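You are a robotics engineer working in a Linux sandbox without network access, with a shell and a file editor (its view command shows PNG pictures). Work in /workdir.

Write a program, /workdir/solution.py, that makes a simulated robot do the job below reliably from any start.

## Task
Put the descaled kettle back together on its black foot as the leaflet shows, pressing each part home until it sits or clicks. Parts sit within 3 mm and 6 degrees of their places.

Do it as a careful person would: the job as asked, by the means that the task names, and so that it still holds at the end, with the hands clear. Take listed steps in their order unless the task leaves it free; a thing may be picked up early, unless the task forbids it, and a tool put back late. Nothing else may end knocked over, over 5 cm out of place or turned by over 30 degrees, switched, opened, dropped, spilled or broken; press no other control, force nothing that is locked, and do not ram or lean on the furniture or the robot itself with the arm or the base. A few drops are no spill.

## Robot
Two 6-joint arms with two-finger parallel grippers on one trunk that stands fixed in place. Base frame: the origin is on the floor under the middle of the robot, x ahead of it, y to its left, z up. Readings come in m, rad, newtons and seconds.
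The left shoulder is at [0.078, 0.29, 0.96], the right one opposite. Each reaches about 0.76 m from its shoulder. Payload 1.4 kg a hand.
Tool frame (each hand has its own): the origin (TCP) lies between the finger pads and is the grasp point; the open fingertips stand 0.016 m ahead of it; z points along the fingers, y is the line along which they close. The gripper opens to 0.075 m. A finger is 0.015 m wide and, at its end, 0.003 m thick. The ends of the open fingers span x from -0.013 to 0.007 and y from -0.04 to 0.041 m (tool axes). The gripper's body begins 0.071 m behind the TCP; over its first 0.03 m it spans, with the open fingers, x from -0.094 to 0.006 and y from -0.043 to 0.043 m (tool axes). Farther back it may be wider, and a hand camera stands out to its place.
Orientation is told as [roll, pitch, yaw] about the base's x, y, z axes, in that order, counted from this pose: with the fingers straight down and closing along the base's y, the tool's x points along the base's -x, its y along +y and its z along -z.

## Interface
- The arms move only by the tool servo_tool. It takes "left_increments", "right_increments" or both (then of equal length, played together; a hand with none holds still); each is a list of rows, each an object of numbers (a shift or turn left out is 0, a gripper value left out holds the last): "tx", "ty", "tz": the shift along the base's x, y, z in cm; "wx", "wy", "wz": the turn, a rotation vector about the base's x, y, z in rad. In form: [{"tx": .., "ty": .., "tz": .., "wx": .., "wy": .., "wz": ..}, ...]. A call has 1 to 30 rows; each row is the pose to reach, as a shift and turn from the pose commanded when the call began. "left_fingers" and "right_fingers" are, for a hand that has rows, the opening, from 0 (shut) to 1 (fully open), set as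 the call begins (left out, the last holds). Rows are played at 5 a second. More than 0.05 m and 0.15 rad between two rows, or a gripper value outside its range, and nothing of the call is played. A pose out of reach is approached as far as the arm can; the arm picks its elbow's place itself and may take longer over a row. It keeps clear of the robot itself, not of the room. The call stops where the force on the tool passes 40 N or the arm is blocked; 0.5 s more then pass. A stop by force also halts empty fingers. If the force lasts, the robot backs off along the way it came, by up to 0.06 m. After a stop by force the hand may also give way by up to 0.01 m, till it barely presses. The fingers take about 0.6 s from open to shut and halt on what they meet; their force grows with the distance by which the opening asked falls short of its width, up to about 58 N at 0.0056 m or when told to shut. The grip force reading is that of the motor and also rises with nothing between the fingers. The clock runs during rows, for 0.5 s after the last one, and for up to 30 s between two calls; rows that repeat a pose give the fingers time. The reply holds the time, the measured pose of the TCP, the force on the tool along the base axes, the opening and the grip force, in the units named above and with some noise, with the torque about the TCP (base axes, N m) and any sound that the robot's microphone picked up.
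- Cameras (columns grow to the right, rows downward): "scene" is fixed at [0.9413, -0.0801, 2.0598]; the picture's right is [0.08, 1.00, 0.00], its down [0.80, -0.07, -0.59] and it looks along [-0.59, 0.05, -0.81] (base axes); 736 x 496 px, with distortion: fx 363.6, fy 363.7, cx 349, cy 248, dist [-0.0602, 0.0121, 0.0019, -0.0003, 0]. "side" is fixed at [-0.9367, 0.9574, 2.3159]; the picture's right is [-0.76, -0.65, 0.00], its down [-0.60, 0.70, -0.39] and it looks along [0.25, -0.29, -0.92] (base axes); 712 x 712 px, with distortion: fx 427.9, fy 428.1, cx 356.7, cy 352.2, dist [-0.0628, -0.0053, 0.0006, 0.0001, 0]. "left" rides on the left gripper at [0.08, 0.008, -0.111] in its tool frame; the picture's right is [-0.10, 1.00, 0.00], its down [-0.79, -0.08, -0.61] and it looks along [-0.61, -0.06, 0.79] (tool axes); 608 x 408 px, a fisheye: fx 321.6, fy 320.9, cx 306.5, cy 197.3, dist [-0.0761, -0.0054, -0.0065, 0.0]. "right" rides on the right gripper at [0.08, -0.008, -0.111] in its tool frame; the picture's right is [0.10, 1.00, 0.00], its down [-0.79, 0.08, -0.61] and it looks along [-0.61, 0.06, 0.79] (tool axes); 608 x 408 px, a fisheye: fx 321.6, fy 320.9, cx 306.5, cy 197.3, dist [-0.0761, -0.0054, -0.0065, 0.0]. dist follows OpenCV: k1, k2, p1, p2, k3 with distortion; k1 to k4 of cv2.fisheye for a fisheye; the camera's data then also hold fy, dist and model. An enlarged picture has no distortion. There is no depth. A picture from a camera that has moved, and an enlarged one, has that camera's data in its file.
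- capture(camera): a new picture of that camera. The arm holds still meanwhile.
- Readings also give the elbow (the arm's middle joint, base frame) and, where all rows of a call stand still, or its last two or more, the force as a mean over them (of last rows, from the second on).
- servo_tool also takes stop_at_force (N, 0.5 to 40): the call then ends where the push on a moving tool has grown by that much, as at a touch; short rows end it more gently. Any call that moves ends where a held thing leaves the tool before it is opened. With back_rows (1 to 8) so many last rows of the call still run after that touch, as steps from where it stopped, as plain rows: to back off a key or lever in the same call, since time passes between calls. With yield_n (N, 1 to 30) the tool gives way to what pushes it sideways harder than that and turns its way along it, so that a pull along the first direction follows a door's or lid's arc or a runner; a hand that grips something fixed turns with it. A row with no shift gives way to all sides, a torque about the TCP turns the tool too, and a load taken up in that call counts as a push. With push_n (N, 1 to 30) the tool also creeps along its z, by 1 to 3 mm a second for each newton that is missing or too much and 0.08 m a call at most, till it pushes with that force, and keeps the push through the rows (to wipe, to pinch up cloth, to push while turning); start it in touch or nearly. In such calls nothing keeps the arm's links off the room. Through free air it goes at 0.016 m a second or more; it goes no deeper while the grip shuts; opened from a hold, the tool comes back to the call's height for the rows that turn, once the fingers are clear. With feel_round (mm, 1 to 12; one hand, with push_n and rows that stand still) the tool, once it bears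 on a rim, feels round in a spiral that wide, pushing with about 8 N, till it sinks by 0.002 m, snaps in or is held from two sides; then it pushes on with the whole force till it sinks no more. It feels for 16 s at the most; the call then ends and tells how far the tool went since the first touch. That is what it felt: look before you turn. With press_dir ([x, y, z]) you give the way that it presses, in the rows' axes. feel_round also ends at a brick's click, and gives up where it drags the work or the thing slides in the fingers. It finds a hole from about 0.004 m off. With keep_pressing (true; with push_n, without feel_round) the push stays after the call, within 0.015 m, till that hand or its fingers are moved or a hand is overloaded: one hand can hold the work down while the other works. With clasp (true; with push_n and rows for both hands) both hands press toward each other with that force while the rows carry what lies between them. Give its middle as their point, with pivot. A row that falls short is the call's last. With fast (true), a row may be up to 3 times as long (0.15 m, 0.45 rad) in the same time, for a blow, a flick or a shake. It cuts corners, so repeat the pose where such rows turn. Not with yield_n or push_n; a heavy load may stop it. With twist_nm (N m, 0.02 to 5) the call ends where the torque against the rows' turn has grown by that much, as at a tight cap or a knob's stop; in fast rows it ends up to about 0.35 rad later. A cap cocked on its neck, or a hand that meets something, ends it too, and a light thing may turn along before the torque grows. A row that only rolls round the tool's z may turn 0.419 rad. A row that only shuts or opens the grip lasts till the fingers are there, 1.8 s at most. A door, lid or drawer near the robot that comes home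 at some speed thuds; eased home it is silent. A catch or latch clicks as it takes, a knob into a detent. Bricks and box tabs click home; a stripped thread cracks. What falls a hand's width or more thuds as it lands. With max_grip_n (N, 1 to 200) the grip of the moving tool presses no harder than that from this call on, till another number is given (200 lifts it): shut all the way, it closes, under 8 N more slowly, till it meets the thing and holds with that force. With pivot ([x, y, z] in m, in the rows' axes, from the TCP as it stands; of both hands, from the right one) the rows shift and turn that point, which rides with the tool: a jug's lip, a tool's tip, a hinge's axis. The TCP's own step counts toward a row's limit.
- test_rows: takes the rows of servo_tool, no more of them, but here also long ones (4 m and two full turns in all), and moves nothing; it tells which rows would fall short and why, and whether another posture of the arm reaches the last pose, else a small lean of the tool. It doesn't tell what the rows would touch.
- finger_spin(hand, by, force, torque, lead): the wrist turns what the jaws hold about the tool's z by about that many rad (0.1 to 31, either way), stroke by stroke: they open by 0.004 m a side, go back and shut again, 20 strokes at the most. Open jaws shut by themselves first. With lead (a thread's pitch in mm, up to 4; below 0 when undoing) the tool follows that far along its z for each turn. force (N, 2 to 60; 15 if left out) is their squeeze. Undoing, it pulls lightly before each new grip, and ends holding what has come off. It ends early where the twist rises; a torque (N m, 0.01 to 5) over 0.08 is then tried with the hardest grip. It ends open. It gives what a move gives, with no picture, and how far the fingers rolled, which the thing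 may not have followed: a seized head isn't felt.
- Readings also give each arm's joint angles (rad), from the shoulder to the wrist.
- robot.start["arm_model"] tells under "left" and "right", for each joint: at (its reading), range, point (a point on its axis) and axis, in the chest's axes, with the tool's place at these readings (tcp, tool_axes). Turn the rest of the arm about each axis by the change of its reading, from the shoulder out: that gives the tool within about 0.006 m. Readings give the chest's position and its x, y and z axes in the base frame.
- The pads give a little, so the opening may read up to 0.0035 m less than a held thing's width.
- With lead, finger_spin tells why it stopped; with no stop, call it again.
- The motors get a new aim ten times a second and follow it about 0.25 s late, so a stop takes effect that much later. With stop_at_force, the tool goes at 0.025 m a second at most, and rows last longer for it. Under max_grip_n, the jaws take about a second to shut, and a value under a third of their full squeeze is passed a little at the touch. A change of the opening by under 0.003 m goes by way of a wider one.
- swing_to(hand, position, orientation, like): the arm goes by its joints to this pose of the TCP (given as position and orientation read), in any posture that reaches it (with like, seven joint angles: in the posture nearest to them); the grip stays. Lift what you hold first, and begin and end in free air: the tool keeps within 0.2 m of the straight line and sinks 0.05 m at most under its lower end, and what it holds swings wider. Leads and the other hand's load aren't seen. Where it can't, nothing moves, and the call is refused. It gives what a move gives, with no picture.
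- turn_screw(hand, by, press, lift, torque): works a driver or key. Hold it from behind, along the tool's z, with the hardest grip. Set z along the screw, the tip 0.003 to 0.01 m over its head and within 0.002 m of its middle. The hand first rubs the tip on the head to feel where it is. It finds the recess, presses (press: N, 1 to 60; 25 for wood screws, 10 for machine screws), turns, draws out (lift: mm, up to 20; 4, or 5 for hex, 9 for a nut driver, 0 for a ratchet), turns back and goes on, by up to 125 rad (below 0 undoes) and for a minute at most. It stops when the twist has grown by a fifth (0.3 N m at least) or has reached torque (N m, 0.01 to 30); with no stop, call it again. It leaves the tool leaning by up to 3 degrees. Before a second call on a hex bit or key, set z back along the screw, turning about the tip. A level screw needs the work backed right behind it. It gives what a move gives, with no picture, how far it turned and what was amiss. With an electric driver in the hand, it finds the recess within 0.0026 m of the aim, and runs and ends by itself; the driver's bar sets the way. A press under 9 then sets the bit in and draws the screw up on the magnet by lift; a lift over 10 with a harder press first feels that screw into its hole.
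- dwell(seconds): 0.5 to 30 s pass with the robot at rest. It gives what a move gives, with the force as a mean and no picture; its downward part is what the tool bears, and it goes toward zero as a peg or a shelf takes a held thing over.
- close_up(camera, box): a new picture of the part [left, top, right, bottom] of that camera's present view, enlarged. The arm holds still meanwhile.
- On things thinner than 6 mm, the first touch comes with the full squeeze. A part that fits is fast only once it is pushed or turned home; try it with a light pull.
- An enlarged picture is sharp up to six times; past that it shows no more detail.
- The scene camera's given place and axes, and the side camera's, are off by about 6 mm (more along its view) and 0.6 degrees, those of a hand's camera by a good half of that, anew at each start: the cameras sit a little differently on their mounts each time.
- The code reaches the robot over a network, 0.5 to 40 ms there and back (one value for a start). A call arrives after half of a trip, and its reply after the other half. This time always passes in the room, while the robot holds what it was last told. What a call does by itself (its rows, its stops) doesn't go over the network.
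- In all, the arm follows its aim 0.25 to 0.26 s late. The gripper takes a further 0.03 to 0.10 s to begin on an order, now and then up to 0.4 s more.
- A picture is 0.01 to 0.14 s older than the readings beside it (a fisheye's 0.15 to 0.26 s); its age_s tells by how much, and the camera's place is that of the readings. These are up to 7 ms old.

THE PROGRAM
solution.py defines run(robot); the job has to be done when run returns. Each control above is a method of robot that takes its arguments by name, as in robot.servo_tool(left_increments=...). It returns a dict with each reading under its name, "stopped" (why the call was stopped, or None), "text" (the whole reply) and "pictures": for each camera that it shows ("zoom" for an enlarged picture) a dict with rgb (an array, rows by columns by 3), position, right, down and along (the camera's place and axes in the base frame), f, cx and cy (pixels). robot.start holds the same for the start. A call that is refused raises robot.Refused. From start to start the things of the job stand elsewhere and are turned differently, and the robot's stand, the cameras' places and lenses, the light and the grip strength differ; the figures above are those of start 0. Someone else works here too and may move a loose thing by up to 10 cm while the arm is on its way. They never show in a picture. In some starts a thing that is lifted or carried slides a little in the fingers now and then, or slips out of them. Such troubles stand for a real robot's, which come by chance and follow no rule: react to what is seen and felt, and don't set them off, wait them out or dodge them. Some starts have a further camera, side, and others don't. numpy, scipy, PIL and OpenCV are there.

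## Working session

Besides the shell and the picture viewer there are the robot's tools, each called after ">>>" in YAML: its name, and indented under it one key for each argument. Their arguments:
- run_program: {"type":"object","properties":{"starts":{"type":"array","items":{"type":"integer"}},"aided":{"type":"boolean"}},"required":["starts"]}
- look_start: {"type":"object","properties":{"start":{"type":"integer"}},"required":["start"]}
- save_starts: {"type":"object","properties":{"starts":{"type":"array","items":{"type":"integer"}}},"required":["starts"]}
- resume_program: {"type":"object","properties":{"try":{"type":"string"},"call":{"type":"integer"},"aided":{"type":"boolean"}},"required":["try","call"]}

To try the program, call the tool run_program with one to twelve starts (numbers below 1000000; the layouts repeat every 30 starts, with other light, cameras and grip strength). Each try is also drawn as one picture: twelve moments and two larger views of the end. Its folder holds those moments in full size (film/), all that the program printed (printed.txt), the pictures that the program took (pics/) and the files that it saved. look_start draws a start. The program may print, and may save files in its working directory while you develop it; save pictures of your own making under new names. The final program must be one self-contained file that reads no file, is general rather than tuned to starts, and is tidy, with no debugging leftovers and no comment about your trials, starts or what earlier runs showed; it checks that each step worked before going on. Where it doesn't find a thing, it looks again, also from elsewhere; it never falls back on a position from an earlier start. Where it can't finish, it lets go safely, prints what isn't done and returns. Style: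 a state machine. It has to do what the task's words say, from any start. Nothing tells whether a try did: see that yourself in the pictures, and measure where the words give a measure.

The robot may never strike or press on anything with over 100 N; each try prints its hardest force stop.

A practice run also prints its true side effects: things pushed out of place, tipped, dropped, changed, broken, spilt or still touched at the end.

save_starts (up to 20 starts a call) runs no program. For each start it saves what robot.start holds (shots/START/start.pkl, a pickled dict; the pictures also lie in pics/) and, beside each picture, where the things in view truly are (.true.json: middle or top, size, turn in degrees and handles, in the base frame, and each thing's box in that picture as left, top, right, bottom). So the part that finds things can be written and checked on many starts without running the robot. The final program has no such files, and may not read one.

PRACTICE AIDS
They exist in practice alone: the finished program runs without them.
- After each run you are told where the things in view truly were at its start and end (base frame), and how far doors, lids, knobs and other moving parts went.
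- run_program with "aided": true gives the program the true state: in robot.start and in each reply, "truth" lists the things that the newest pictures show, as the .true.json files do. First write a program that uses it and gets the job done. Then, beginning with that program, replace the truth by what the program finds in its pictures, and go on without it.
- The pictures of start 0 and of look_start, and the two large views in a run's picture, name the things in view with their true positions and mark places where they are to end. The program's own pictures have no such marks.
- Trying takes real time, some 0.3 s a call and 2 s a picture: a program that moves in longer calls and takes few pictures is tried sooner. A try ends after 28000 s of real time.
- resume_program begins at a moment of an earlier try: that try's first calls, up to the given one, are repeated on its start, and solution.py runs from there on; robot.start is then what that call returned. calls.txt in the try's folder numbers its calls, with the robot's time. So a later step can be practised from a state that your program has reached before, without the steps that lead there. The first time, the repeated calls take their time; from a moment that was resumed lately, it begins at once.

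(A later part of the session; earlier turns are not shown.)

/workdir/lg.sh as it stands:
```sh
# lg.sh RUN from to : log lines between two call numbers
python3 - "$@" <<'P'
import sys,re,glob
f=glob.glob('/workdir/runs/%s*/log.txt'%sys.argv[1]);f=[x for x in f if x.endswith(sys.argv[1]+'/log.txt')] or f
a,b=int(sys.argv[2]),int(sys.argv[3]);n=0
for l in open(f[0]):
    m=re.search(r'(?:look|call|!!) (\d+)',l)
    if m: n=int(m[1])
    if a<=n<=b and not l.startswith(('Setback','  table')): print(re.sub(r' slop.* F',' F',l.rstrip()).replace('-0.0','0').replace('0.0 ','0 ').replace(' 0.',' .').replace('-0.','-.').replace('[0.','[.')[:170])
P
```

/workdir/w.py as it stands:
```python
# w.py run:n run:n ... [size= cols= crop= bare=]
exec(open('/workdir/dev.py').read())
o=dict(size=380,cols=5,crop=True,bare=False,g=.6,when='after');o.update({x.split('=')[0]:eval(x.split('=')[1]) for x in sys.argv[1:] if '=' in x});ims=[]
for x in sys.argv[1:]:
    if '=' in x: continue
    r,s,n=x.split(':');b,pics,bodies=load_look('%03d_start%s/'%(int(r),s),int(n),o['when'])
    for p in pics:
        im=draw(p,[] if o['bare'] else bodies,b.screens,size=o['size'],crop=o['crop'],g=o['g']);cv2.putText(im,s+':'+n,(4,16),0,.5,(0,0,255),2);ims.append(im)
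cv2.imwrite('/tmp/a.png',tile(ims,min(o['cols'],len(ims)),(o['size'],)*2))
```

```bash
cd /workdir && cat src/h_bench.py src/o_job.py
```

```text
# ------------------------------------------------------------ the workplace

ZONE = np.array([(0.16, 0.78), (-0.72, 0.68)])
# Front and top (mm) of the slab that carries the arms.
STAND = (170, 860)


class Part(Frame):
    def __init__(self, name, kind, host, seat):
        super().__init__(np.eye(4), None, doubt((2, 2, 0.3), (0.1, 0.1, 1.5)), kind.shape)
        self.name, self.kind, self.host = name, kind, host
        self.seat = upright(*np.multiply(seat, MM)) if host else None
        self.known = self.pushed = self.seated = False
        self.spurned, self.last_sight = [], (np.zeros(3), 0.0)

    @property
    def goal(self):
        return self.host.T @ self.seat

    def goal_near(self, T):
        """Of the seated poses that look alike, the one nearest to T."""
        return self.kind.nearest(self.goal, T)

    def seat_near(self):
        """The same for where the part is, in its host's frame."""
        return inv(self.host.T) @ self.goal_near(self.T)

    def miss(self):
        """Shift and turn from the part's seat to where it is."""
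        return gap(self.goal_near(self.T), self.T)

    def within(self, height, aside, degrees):
        """Whether the part is that near to its seat."""
        shift, turn = self.miss()
        return shift[2] < height and norm(shift[:2]) < aside and norm(turn) < degrees * DEG

    @property
    def entered(self):
        return self.host is not None and self.within(self.kind.inside, 4 * MM, 9)


class Bench:
    """What the robot believes about the table, the boards, the parts and its own arms."""

    # The room on the table and the leaflet's near left corner, from the middle of the board with the holders.
    ROOM = np.array([(-0.198, 0.31), (-0.285, 0.85)])
    LEAFLET_CORNER = np.array([0.235, 0.36])

    def __init__(self, robot):
        self.robot = robot
        self.arms = [Arm(robot, name) for name in ("left", "right")]
        self.rack = Frame(np.eye(4), shape=board_shape(HOLDERS.values()))
        self.boards = [self.rack, Frame(np.eye(4), shape=board_shape())]
        self.stand = Frame(np.eye(4), shape=Shape(40).box("any", (-90, STAND[0]), (-460, 460), (780, STAND[1])).finish())
        kinds, named = make_kinds(), {}
        for name, kind, host, seat in LEAFLET:
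            named[name] = Part(name, kinds[kind], named.get(host), seat)
        self.kinds, self.parts, self.foot = kinds, list(named.values()), named["foot"]
        self.site, self.elbow_room, self.catches_given_up = None, 0.022, 0

    @property
    def due(self):
        return next((part for part in self.parts if not part.seated), None)

    @property
    def known(self):
        return [part for part in self.parts if part.known and (self.foot.known or self.foot not in part.line())]

    @property
    def lying(self):
        return [part for part in self.known if not self.holder(part)]

    def heard(self, sound):
        return sum(arm.heard[sound] for arm in self.arms)

    def open_catches(self, part=None):
        """How many catches of the seated parts, and of a further one, have not been heard to take, or have given way since."""
        shut = self.heard("snap") - self.heard("pop") + self.catches_given_up
        return sum(each.kind.catch > 0 for each in self.parts if each.seated or each is part) - shut

    def buried(self, part):
        """Whether a part lies under the heating plate."""
        return any(each.seated and each.kind.name == "plate" for each in self.parts[self.parts.index(part) + 1:])

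    def holder(self, part):
        return next((arm for arm in self.arms if arm.tool in part.line()), None)

    def finals(self, site):
        """Each part's pose in the finished kettle, with the foot at a site unless it stands in place already."""
        poses = {}
        for part in self.parts:
            poses[part] = part.T if part.seated else poses[part.host] @ part.seat if part.host else site
        return poses

    def kettle_at(self, site):
        """Points on the finished kettle."""
        return np.vstack([carry(T, part.shape.skin[part.shape.skin_rank < 0.1]) for part, T in self.finals(site).items()])

    @property
    def fixtures(self):
        return self.boards + self.known

    @property
    def screens(self):
        return self.fixtures + [piece for arm in self.arms for piece in arm.hand] + [self.stand]

    def in_zone(self, points, margin=-0.004):
        """Which points lie over the part of the table where the job's things may be."""
        own = carry(inv(self.rack.T), points)[..., :2]
        clear = (own[..., 0] < self.LEAFLET_CORNER[0] - 0.014 - margin) | (own[..., 1] > self.LEAFLET_CORNER[1] + margin)
        return clear & ((own > self.ROOM[:, 0] + margin) & (own < self.ROOM[:, 1] - margin)).all(-1)

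    def may_lie(self, kind, point):
        """Whether a further part of a kind may lie at a point."""
        return self.in_zone(point) and all(norm(point - part.middle) > 1.5 * kind.girth for part in self.known if part.kind is kind)

    def other(self, arm):
        return self.arms[1 - self.arms.index(arm)]

    def ground(self, points, rim=0.0):
        """Height of the table, or of a board grown by a rim, under some points."""
        height = np.full(points.shape[:-1], TABLE_TOP)
        for board in self.boards:
            own = np.abs(carry(inv(board.T), points)[..., :2]) - np.array(BOARD[:2]) * MM
            height[own.max(-1) < rim] = TABLE_TOP + BOARD[2] * MM
        return height

    def lift_of(self, shape, T):
        """How far a body floats over what is under it."""
        points = carry(T, shape.skin)
        return float((points[:, 2] - self.ground(points, -1.5 * MM)).min())

    def rest_of(self, kind, T, degrees):
        """The pose in which a part lies still on a level top, if one is that near to T."""
        ups = np.array([(rest @ spin)[2, :3] for rest in kind.rests for spin in kind.spins])
        up = ups[np.argmax(ups @ T[2, :3])]
        if kind.turns == Kind.ROUND:
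            up = np.r_[unit(T[2, :2]) * norm(up[:2]), up[2]]
        if up @ T[2, :3] < math.cos(degrees * DEG):
            return None
        T = turned(T, swing(T[:3, :3] @ up, EZ), carry(T, kind.shape.middle))
        T = shifted(T, -EZ * self.lift_of(kind.shape, T))
        points = carry(T, kind.shape.skin)
        return T if points[:, 2].min() < self.ground(points.mean(0), 3 * MM) + MM else None


def share_seen(body, eye, screens):
    points = carry(body.T, body.shape.skin[body.shape.skin_from(carry(inv(body.T), eye), 150)])
    hidden = [screen.shape.hides(carry(inv(screen.T), eye), carry(inv(screen.T), points)) for screen in screens
              if screen is not body and norm(screen.middle - body.middle) < 0.2 + screen.shape.radius]
    return 1 - np.any(hidden, axis=0).mean() if len(points) else 0.0


def colour_score(picture, body, screens):
    """How well a body's visible skin has its colours, and the share of it that is in view."""
    T, shape = body.T, body.shape
    index = shape.skin_from(carry(inv(T), picture.eye), 500)
    points = carry(T, shape.skin[index])
    seen = picture.open_to(points, [s for s in screens if s is not body])
    if seen.sum() < 3:
        return 0.0, 0.0
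    colours = picture.sample(picture.pixels(points[seen])) / picture.white
    return float(likeness(colours, shape.skin_paint[index[seen]], picture.shade).mean()), float(seen.mean())


def verdict(pictures, body, screens):
    """From 0 to 1, how well pictures bear out a body's edges and colours."""
    total, weight, best_seen = 0.0, 1e-9, 0.0
    for picture in pictures:
        if picture.faces(body):
            colour, seen = colour_score(picture, body, screens)
            length, found = Match(picture, body, screens, MM, 3).support()
            total += found * min(1.0, 0.15 + 0.25 * picture.shade + colour)
            weight, best_seen = weight + length, max(best_seen, seen)
    return total / weight * min(1.0, 0.4 + best_seen)


def settle_twins(pictures, part, screens):
    """Turn a part to a pose that looks much the same, if the details speak for that one."""
    screens, pictures = [screen for screen in screens if screen is not part], [picture for picture in pictures if picture.faces(part)]

    def promise(T):
        body, total = Frame(T, shape=part.shape), 0.0
        for picture in pictures:
            edges = picture.edges(part.middle, 3 * MM)
            agreement = edges.agreement(*outline_of(picture, [body], screens, 2 * edges.stride), np.zeros((1, 3)))[0]
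            total += agreement * colour_score(picture, body, screens)[0]
        return total

    def evidence(body):
        matches, _ = fit(pictures, [body], screens, [body], (max(2, 0.06 * part.shape.radius / MM), 2, 1, 1), spacing=3)
        return sum(found - 0.3 * length for length, found in map(Match.support, matches)) * (1 + 0.05 * body.T[2, 2])

    if part.kind.twins:
        poses = [part.T] + sorted(part.T @ part.kind.twins, key=promise)[-3:]
        bodies = [Frame(T, None, doubt(1, (1.5, 1.5, 3)), part.shape) for T in poses]
        best = max(bodies, key=evidence)
        if norm(gap(best.T, part.T)[1]) > 5 * DEG:
            part.hang(part.parent, best.T)


def at_height(picture, pixels, z):
    rays = picture.rays(pixels)
    return picture.eye + rays * (z - picture.eye[2]) / np.minimum(rays[..., 2:], -0.05)


def table_colour(pictures):
    """The table top's colour in a camera: the least red of what covers the work zone."""
    grid = np.array(list(itertools.product(np.arange(0.33, 0.63, 0.01), np.arange(-0.5, 0.5, 0.01), [TABLE_TOP])))
    pixels = [picture.pixels(grid) for picture in pictures]
    colours = np.vstack([picture.sample(at, 1)[picture.holds(at)] for picture, at in zip(pictures, pixels)])
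    colours = colours[colours.sum(1) > np.percentile(colours.sum(1), 35)]
    return np.median(colours[np.argsort(colours[:, 0] / colours[:, 1])[:len(colours) // 2]], axis=0)


class Scan:
    """A picture laid out over the table, for finding parts whose places are not known."""

    STEP = 2 * MM
    HEIGHT = TABLE_TOP + 0.018

    def __init__(self, bench, picture):
        self.bench, self.picture = bench, picture
        self.shadows = {}
        x, y = np.meshgrid(*(np.arange(*span, self.STEP) for span in ZONE), indexing="ij")
        grid = np.stack([x, y, np.full_like(x, self.HEIGHT)], -1)
        pixels = picture.pixels(grid)
        inside = picture.holds(pixels) & (np.linalg.norm(grid - picture.eye, axis=-1) < picture.lens.focal[0] / 650)
        window = (ndimage.find_objects(inside.astype(int)) or [np.s_[:3, :3]])[0]
        self.grid, self.inside = grid[window].astype(np.float32), inside[window]
        level = int(np.clip(math.log2(picture.scale(self.grid.mean((0, 1))) * self.STEP), 0, 4))
        self.colours = picture.sample(pixels[window], level) / picture.white
        self.covered = 1 - 0.95 * bareness(self.colours)
        logs, block = np.log(self.colours + 0.15), np.ones((3, 3), np.uint8)
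        contrast = (cv2.dilate(logs, block) - cv2.erode(logs, block)).max(2)
        self.contrast = contrast ** 2 / (contrast ** 2 + 0.22 ** 2)

    def _shadow(self, body):
        """The cells that a known body accounts for."""
        T, shadow = self.shadows.get(id(body), (None, None))
        if T is None or np.abs(T - body.T).max() > 2e-3:
            eye, grid = self.picture.eye, self.grid[::2, ::2].reshape(-1, 3).astype(float)
            depth = TABLE_TOP + (BOARD[2] + 1) * MM if body in self.bench.boards else TABLE_TOP - 5 * MM
            points = carry(inv(body.T), eye + (grid - eye) * (depth - eye[2]) / (self.HEIGHT - eye[2]))
            shadow = body.shape.hides(carry(inv(body.T), eye), points)
            if body in self.bench.boards:
                shadow |= np.abs((np.abs(points[:, :2]) / MM - BOARD[:2]).max(1)) < 3
            self.shadows[id(body)] = body.T, shadow
        return shadow

    def hunches(self, kind, count):
        """Places with a kind's colours and with edges that nothing known explains, likeliest first."""
        taken = np.any([self._shadow(body) for body in self.bench.fixtures + self.picture.blinds], axis=0)
        taken = taken.reshape(self.inside[::2, ::2].shape).repeat(2, 0).repeat(2, 1)[:len(self.grid), :self.grid.shape[1]]
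        free = self.inside & ~ndimage.binary_dilation(taken) & self.bench.in_zone(self.grid)
        heat = likeness(self.colours, PAINT_NAMES.index(kind.paint)) * free
        if kind.paint == "copper":
            radii = np.hypot(*np.mgrid[-24:25, -24:25]) * self.STEP / MM
            steel = likeness(self.colours, PAINT_NAMES.index("steel")) * free
            rings = [(heat * self.contrast, abs(radii - 29) < 3), (steel, abs(radii - 41) < 6), (steel, radii < 22)]
            heat = np.prod([cv2.filter2D(layer.astype(np.float32), -1, ring / ring.sum()) for layer, ring in rings], axis=0)
        else:
            heat *= self.covered * (0.1 + cv2.dilate(self.contrast * free, np.ones((3, 3))))
            heat = cv2.GaussianBlur(heat.astype(np.float32), (0, 0), 0.4 * kind.shape.radius / self.STEP)
        peaks = (heat == ndimage.maximum_filter(heat, int(1.4 * kind.shape.radius / self.STEP) | 1)) & (heat > 0.012)
        return self.grid[peaks][np.argsort(-heat[peaks])[:count]].astype(float)

    def examine(self, kind, point, rests):
        """The best pose of a kind near a point, and its verdict."""
        picture, shape, bench = self.picture, kind.shape, self.bench
        scale, edges = picture.scale(point), picture.edges(point, shape.radius / 12)
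        guesses = []
        for rest in rests:
            point = at_height(picture, picture.pixels(point), bench.ground(point) + carry(rest, shape.middle)[2])
            for yaw in kind.yaws(rest, 15):
                T = upright(*point[:2], bench.ground(point), yaw) @ rest
                body = Frame(T, shape=shape)
                outline = outline_of(picture, [body], None, 2 * edges.stride)
                shift, worth = edges.slide(*outline, (shape.radius + 4 * MM) * scale)
                pixel, middle = picture.pixels(body.middle) + shift, body.middle
                rise = bench.ground(at_height(picture, pixel, middle[2])) - bench.ground(point)
                body.local = shifted(T, at_height(picture, pixel, middle[2] + rise) - middle)
                guesses.append((worth * (0.3 + 0.7 * colour_score(picture, body, [])[0]), body.T))
        guesses.sort(key=lambda guess: -guess[0])
        results = [(0.0, None)]
        for worth, T in guesses[:4]:
            if worth > max(0.12, 0.8 * guesses[0][0]):
                results.append(self._polish(kind, T))
        return max(results, key=lambda result: result[0])

    def _polish(self, kind, T):
        bench, reach = self.bench, max(2.5, 0.14 * kind.shape.radius / MM)
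        uneven = np.ptp(bench.ground(carry(T, kind.shape.skin), 3 * MM) + bench.ground(carry(T, kind.shape.skin), -3 * MM)) > 0
        tilt = 12 if uneven else 3
        pivot = Frame(pose(None, carry(T, kind.shape.middle)), None, doubt((8, 8, 3 if uneven else 1), (tilt, tilt, 12)))
        body = Frame(inv(pivot.T) @ T, pivot, shape=kind.shape)
        fit([self.picture], [body], bench.known, [pivot], (reach, 0.7 * reach, 0.4 * reach, 1.5, 1), spacing=3)
        return verdict([self.picture], body, bench.fixtures), body.T

    def find(self, kind, rests, count):
        """Verdicts and poses of what looks like a kind, best first."""
        results = []
        for point in self.hunches(kind, count):
            results.append(self.examine(kind, point, rests))
            if results[-1][0] > 0.72:
                break
        return sorted([result for result in results if result[0] > 0.25], key=lambda result: -result[0])

    def find_board(self, board, side):
        """Lay a board where the most wood is, on one side of the robot."""
        wood = np.where(self.inside, likeness(self.colours, PAINT_NAMES.index("wood")) - 0.3, 0).astype(np.float32)
        heat = cv2.blur(wood, tuple(round(2 * size * MM / self.STEP) for size in BOARD[1::-1]), borderType=cv2.BORDER_CONSTANT)
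        x, y, _ = self.grid.reshape(-1, 3)[np.where(self.grid[..., 1] * side > 0, heat, -1).argmax()]
        board.local, board.covariance = upright(x, y, TABLE_TOP), doubt((20, 20, 0.05), (0.02, 0.02, 4))
        matches, _ = fit([self.picture], [board], [], [board], (28, 20, 12, 8, 5, 3, 1.5))
        return score(matches)


# --------------------------------------------------------------------- job

class State(Enum):
    SURVEY = auto()
    CHOOSE = auto()
    TAKE = auto()
    SET_DOWN = auto()
    PUT_IN = auto()
    PRESS = auto()
    MEND = auto()
    NUDGE = auto()
    RECOVER = auto()
    SEEK = auto()
    INSPECT = auto()
    FINISH = auto()
    END = auto()


class Job:
    """The state machine. Each state is the method of its name, and returns the next one."""

    # How many setbacks, and how many moves in all, one step of the leaflet may take.
    MOST_SETBACKS, MOST_MOVES = 14, 36
    # How far from its seat a part may be in height, sideways and in degrees.
    HOME = (2.5 * MM, 2.5 * MM, 5)
    OUTER = "foot jug gauge handle switch cap lens lid knob".split()

    def __init__(self, robot):
        self.robot, self.bench = robot, Bench(robot)
        self.surveyor = Survey(self.bench)
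        self.setbacks, self.moves, self.mended = Counter(), Counter(), Counter()
        self.handling = self.watch = self.trouble = self.lost = None
        self.final = self.surveyed = self.inspected = False

    def run(self, state=State.SURVEY):
        while state is not State.END:
            try:
                state = getattr(self, state.name.lower())()
            except (Setback, self.robot.Refused) as trouble:
                print(f"Setback: {trouble}.")
                self.trouble = trouble
                if state in (State.TAKE, State.SET_DOWN, State.PUT_IN):
                    self.handling.part.spurned += [self.handling.hold] * (3 if isinstance(trouble, Awkward) else 1)
                self.setbacks[self.bench.due] += 5 if isinstance(trouble, Missing) else 1
                state = State.RECOVER if self.setbacks[self.bench.due] < self.MOST_SETBACKS else State.FINISH

    def survey(self):
        self.surveyor.run()
        self.surveyed = True
        return State.CHOOSE

    def choose(self):
        bench, due = self.bench, self.bench.due
        if bench.open_catches() > 0 and not any(arm.held for arm in bench.arms):
            return State.MEND
        self.mended.clear()
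        bench.catches_given_up = max(0, bench.catches_given_up + min(bench.open_catches(due if due and due.entered else None), 0))
        if due is None:
            return State.FINISH if self.inspected else State.INSPECT
        self.moves[due] += 1
        if self.moves[due] > self.MOST_MOVES:
            return State.FINISH
        if not (due.known and bench.foot.known):
            return State.SEEK
        if bench.site is None:
            bench.site = choose_site(bench)
        if due.entered and not bench.holder(due):
            self.watch = None
            return State.PRESS
        if not any(arm.held for arm in bench.arms):
            Search(self.surveyor).check_table()
        part, plan = next_move(bench, due)
        if not plan.move and bench.holder(part):
            raise Lost(part)
        if not plan.move:
            return State.NUDGE
        self.handling, self.final = Handling(bench, part, plan.move), plan.final
        return State.TAKE

    def take(self):
        if not self.handling.arm.held:
            self.handling.take()
        return State.PUT_IN if self.final and self.bench.due.host else State.SET_DOWN

    def set_down(self):
        self.handling.set_down()
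        if self.final:
            Search(self.surveyor).check_heading(self.bench.foot)
            shift, turn = gap(self.bench.site, self.bench.foot.T)
            self.bench.foot.seated = norm(shift) < 7 * MM and norm(turn) < 4 * DEG
        return State.CHOOSE

    def put_in(self):
        self.handling.bring()
        self.handling.put_in()
        self.watch = self.handling.watch
        return State.PRESS

    def press(self):
        bench, part = self.bench, self.bench.due
        part.hang(part.host)
        Pressing(bench, part, self.watch).run()
        if not part.within(*self.HOME):
            raise Setback(f"the {part.name} does not go home")
        part.seated = True
        return State.CHOOSE

    def mend(self):
        """Press the parts whose catch may have given way, one after the other, beginning under the last one put in."""
        bench = self.bench
        seated = [part for part in bench.parts[::-1] if part.seated]
        suspect = min([part for part in seated[0].line()[1:] + seated if part.kind.catch and not bench.buried(part)], key=self.mended.__getitem__, default=None)
        if suspect and self.mended[suspect] < 2:
            self.mended[suspect] += 1
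            Pressing(bench, suspect).run(2 * self.mended[suspect])
        else:
            bench.catches_given_up += bench.open_catches()
        return State.CHOOSE

    def nudge(self):
        self.lost = self.bench.due
        nudge(self.bench, self.lost)
        return State.SEEK

    def recover(self):
        bench = self.bench
        if not self.surveyed:
            return State.SURVEY
        if isinstance(self.trouble, Lost):
            self.lost = self.trouble.part
        if isinstance(self.trouble, Crowded):
            bench.elbow_room += 0.012
        for arm in bench.arms:
            if arm.held:
                arm.set_fingers(0.0)
            if arm.held and arm.width < EMPTY:
                self.lost, arm.held = arm.held, None
                self.lost.hang(None, shifted(self.lost.T, -EZ * bench.lift_of(self.lost.shape, self.lost.T)))
        for arm in bench.arms:
            if not arm.held:
                park(bench, arm)
        return State.SEEK if self.lost else State.CHOOSE

    def seek(self):
        bench = self.bench
        part, self.lost = self.lost or (bench.due if bench.foot.known else bench.foot), None
        if bench.holder(part):
            unload(bench, bench.holder(part))
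        Search(self.surveyor).run(part)
        return State.CHOOSE

    def inspect(self):
        """Look at the finished kettle from two sides; what does not sit any more is due again."""
        bench = self.bench
        self.inspected = True
        outer = [part for part in bench.parts if part.kind.name in self.OUTER]
        for arm, sights in zip(bench.arms, ("switch", "gauge")):
            park(bench, bench.other(arm))
            part = next(part for part in outer if part.kind.name == sights)
            take_vantage(bench, bench.other(arm), [bench.other(arm).tool.T], part, part.T)
            look = Look(bench, [arm], bench.kettle_at(bench.site))
            for part in outer:
                part.covariance = part.covariance + doubt(1, 1)
            look.fit(outer, outer)
            for part in outer[1:]:
                if colour_score(look.pictures[0], part, bench.screens)[1] > 0.4:
                    part.seated &= look.verdict(part) > Look.SEEN and part.within(*self.HOME)
        return State.CHOOSE

    def finish(self):
        bench = self.bench
        for arm in sorted(bench.arms * 2, key=lambda arm: bool(arm.held)):
            try:
                if arm.held:
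                    unload(bench, arm)
                park(bench, arm)
            except (Setback, self.robot.Refused) as trouble:
                print(f"Setback: {trouble}.")
        left = [part.name for part in bench.parts if not part.seated]
        left += ["a catch that does not click"] * (bench.open_catches() + bench.catches_given_up > 0)
        print(f"Not done: {', '.join(left)}." if left else "The kettle is together.")
        return State.END
```

```bash
cd /workdir && sh lg.sh 033_start71 355 470 | cut -c1-220 | head -70
```

```text
  look 359 g0/3 .75 held d [1.5 -1.6 -1.7] [1.9 .1 1.2] F -4.7
== PUT_IN jug  call 359  t 677 cpu 100 MB 286
  look 364 g0/3 .78 .55 held d [0 .1 .1] [0 0 .0] MISS [.7 .2 33.5] [0 -.5 -.2] F -.7
  look 364 g0/11 .78 .55 held d [0 .1 .1] [0 0 .0] MISS [.7 .2 33.5] [0 -.5 -.2] F -.7
  look 373 g0/3 .76 .47 held d [-.1 -.1 0] [.1 -.1 0] MISS [-.3 .6 14.7] [.2 -.1 .2] F -3.3
  look 378 g0/3 .72 .47 held d [-.1 -.1 .0] [0 0 0] MISS [-.7 -.2 16.0] [.1 0 .3] F -2.6
  look 385 g0/3 .77 .43 held d [.1 .2 0] [-.1 0 .0] MISS [-.7 .6 16.8] [.1 -.4 -1.7] F -1.7
  look 395 g0/3 .77 .43 held d [-.1 -.1 .1] [0 0 .0] MISS [-.3 -.4 16.5] [-.2 0 -.5] F -.7
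  bear 0: Fz 4.5 short [2.2 -1.8 6.7]
  look 398 g0/3 .78 .38 held d [1.6 -1.9 -2.4] [.9 1.3 -.4] MISS [-.4 -.6 12.6] [.7 1.0 .1] F 4.5
  rub: Fz 1.1 short [.4 .9 3.4]
  look 401 g0/3 .79 .36 held d [.6 .3 -.2] [-.1 .3 .0] MISS [.2 .7 14.5] [0 -.4 -.7] F 1.1
  look 404 g0/3 .78 .35 held d [.4 1.1 .4] [-.3 -.1 .5] MISS [0 1.0 15.0] [0 -.8 -1.0] F -3.9
  look 413 g0/3 .79 .36 held d [.1 .6 .3] [-.2 -.1 .3] MISS [-.4 .6 15.6] [0 -.8 -.7] F -2.1
  look 416 g0/3 .79 .34 held d [0 .1 0] [0 0 .0] MISS [-.8 .1 15.9] [-.2 -.3 .4] F -.1
  bear 0: Fz 4.8 short [-.5 .5 11.1]
  look 419 g0/3 .79 .35 held d [-.2 -1.3 -.7] [.5 .2 -.5] MISS [-1.0 -.2 15.8] [-.7 .3 .4] F 4.8
  look 422 g0/3 .79 .35 held d [0 -.1 -.1] [0 0 0] MISS [-.9 -.1 15.8] [-.7 .4 .4] F 1.3
  look 432 g0/3 .78 .34 held d [.2 .5 .2] [-.2 0 .2] MISS [-1.1 -.4 15.6] [.2 -.5 -.9] F -2.5
  look 442 g0/3 .80 .35 held d [.1 .4 .2] [-.1 0 .2] MISS [-1.0 -.4 15.7] [.1 -.3 .4] F -1.6
  look 452 g0/3 .79 .35 held d [0 -.1 0] [0 0 -.1] MISS [-1.1 -.7 15.9] [0 -.3 .3] F -.4
  look 462 g0/3 .80 .35 held d [0 -.1 -.1] [.1 0 0] MISS [-1.1 -.6 15.9] [0 -.2 -.9] F -.9
  bear 0: Fz 5.4 short [-.1 -1.7 9.7]
  look 465 g0/3 .79 .35 held d [1.9 -1.3 -2.4] [.7 1.4 -.1] MISS [-1.2 -.7 15.0] [.7 .7 .2] F 5.4
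  look 468 g0/3 .79 .37 held d [.1 .3 .0] [-.1 .1 .0] MISS [-1.1 -1.0 15.0] [.7 .6 .3] F .4
```

```bash
cd /workdir && python3 w.py 33:71:373 33:71:395 size=700 cols=2 && sed -n '/^def make_foot/,/^def /p;/^def foot/,/^def /p' src/f_parts.py | head -60; grep -n "^def \|^class " src/f_parts.py
```

```text
def foot_shape():
    shape = Shape(2).lathe("black", [(0, 0), (57.5, 0), (57.5, 36.5), (54.7, 36.5), (54.7, 45), (54.2, 46.7), (53.1, 46.7),
                                     (52.4, 36.5), (48, 36.5), (48, 11)])
    shape.mark("any", spokes(np.arange(72) * math.pi / 36) * 47.9 + EZ * 11, EZ).lathe("any", [(48, 11), (0, 11)])
    for side in (-1, 1):
        shape.lathe("any", [(3, 11), (3, 22.5), (1.8, 24.5), (0, 24.5)], (0, side * 31))
        shape.hull("black", [(x, side * y, z) for x in (62, 90.8) for y, z in ((8.7, 36), (16, 36), (16, 50), (11.5, 50), (8.7, 45))])
    return shape.box("black", (48.5, 100.4), (-15.9, 15.9), (3.4, 36.5), 7.2).finish()


def block_shape():
6:def foot_shape():
16:def block_shape():
25:def thermostat_shape():
29:def plate_shape():
36:def seal_shape():
40:def jug_shape():
59:def pipe_shape():
63:def filter_shape():
70:def gauge_shape():
74:def handle_shape():
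81:def peg_corners(x, y, height):
85:def switch_shape():
90:def cap_shape():
94:def lens_shape():
98:def lid_shape():
104:def knob_shape():
115:def board_shape(holders=()):
129:class Kind:
227:def make_kinds():
308:def finger_shape(side):
317:def palm_shape():
```

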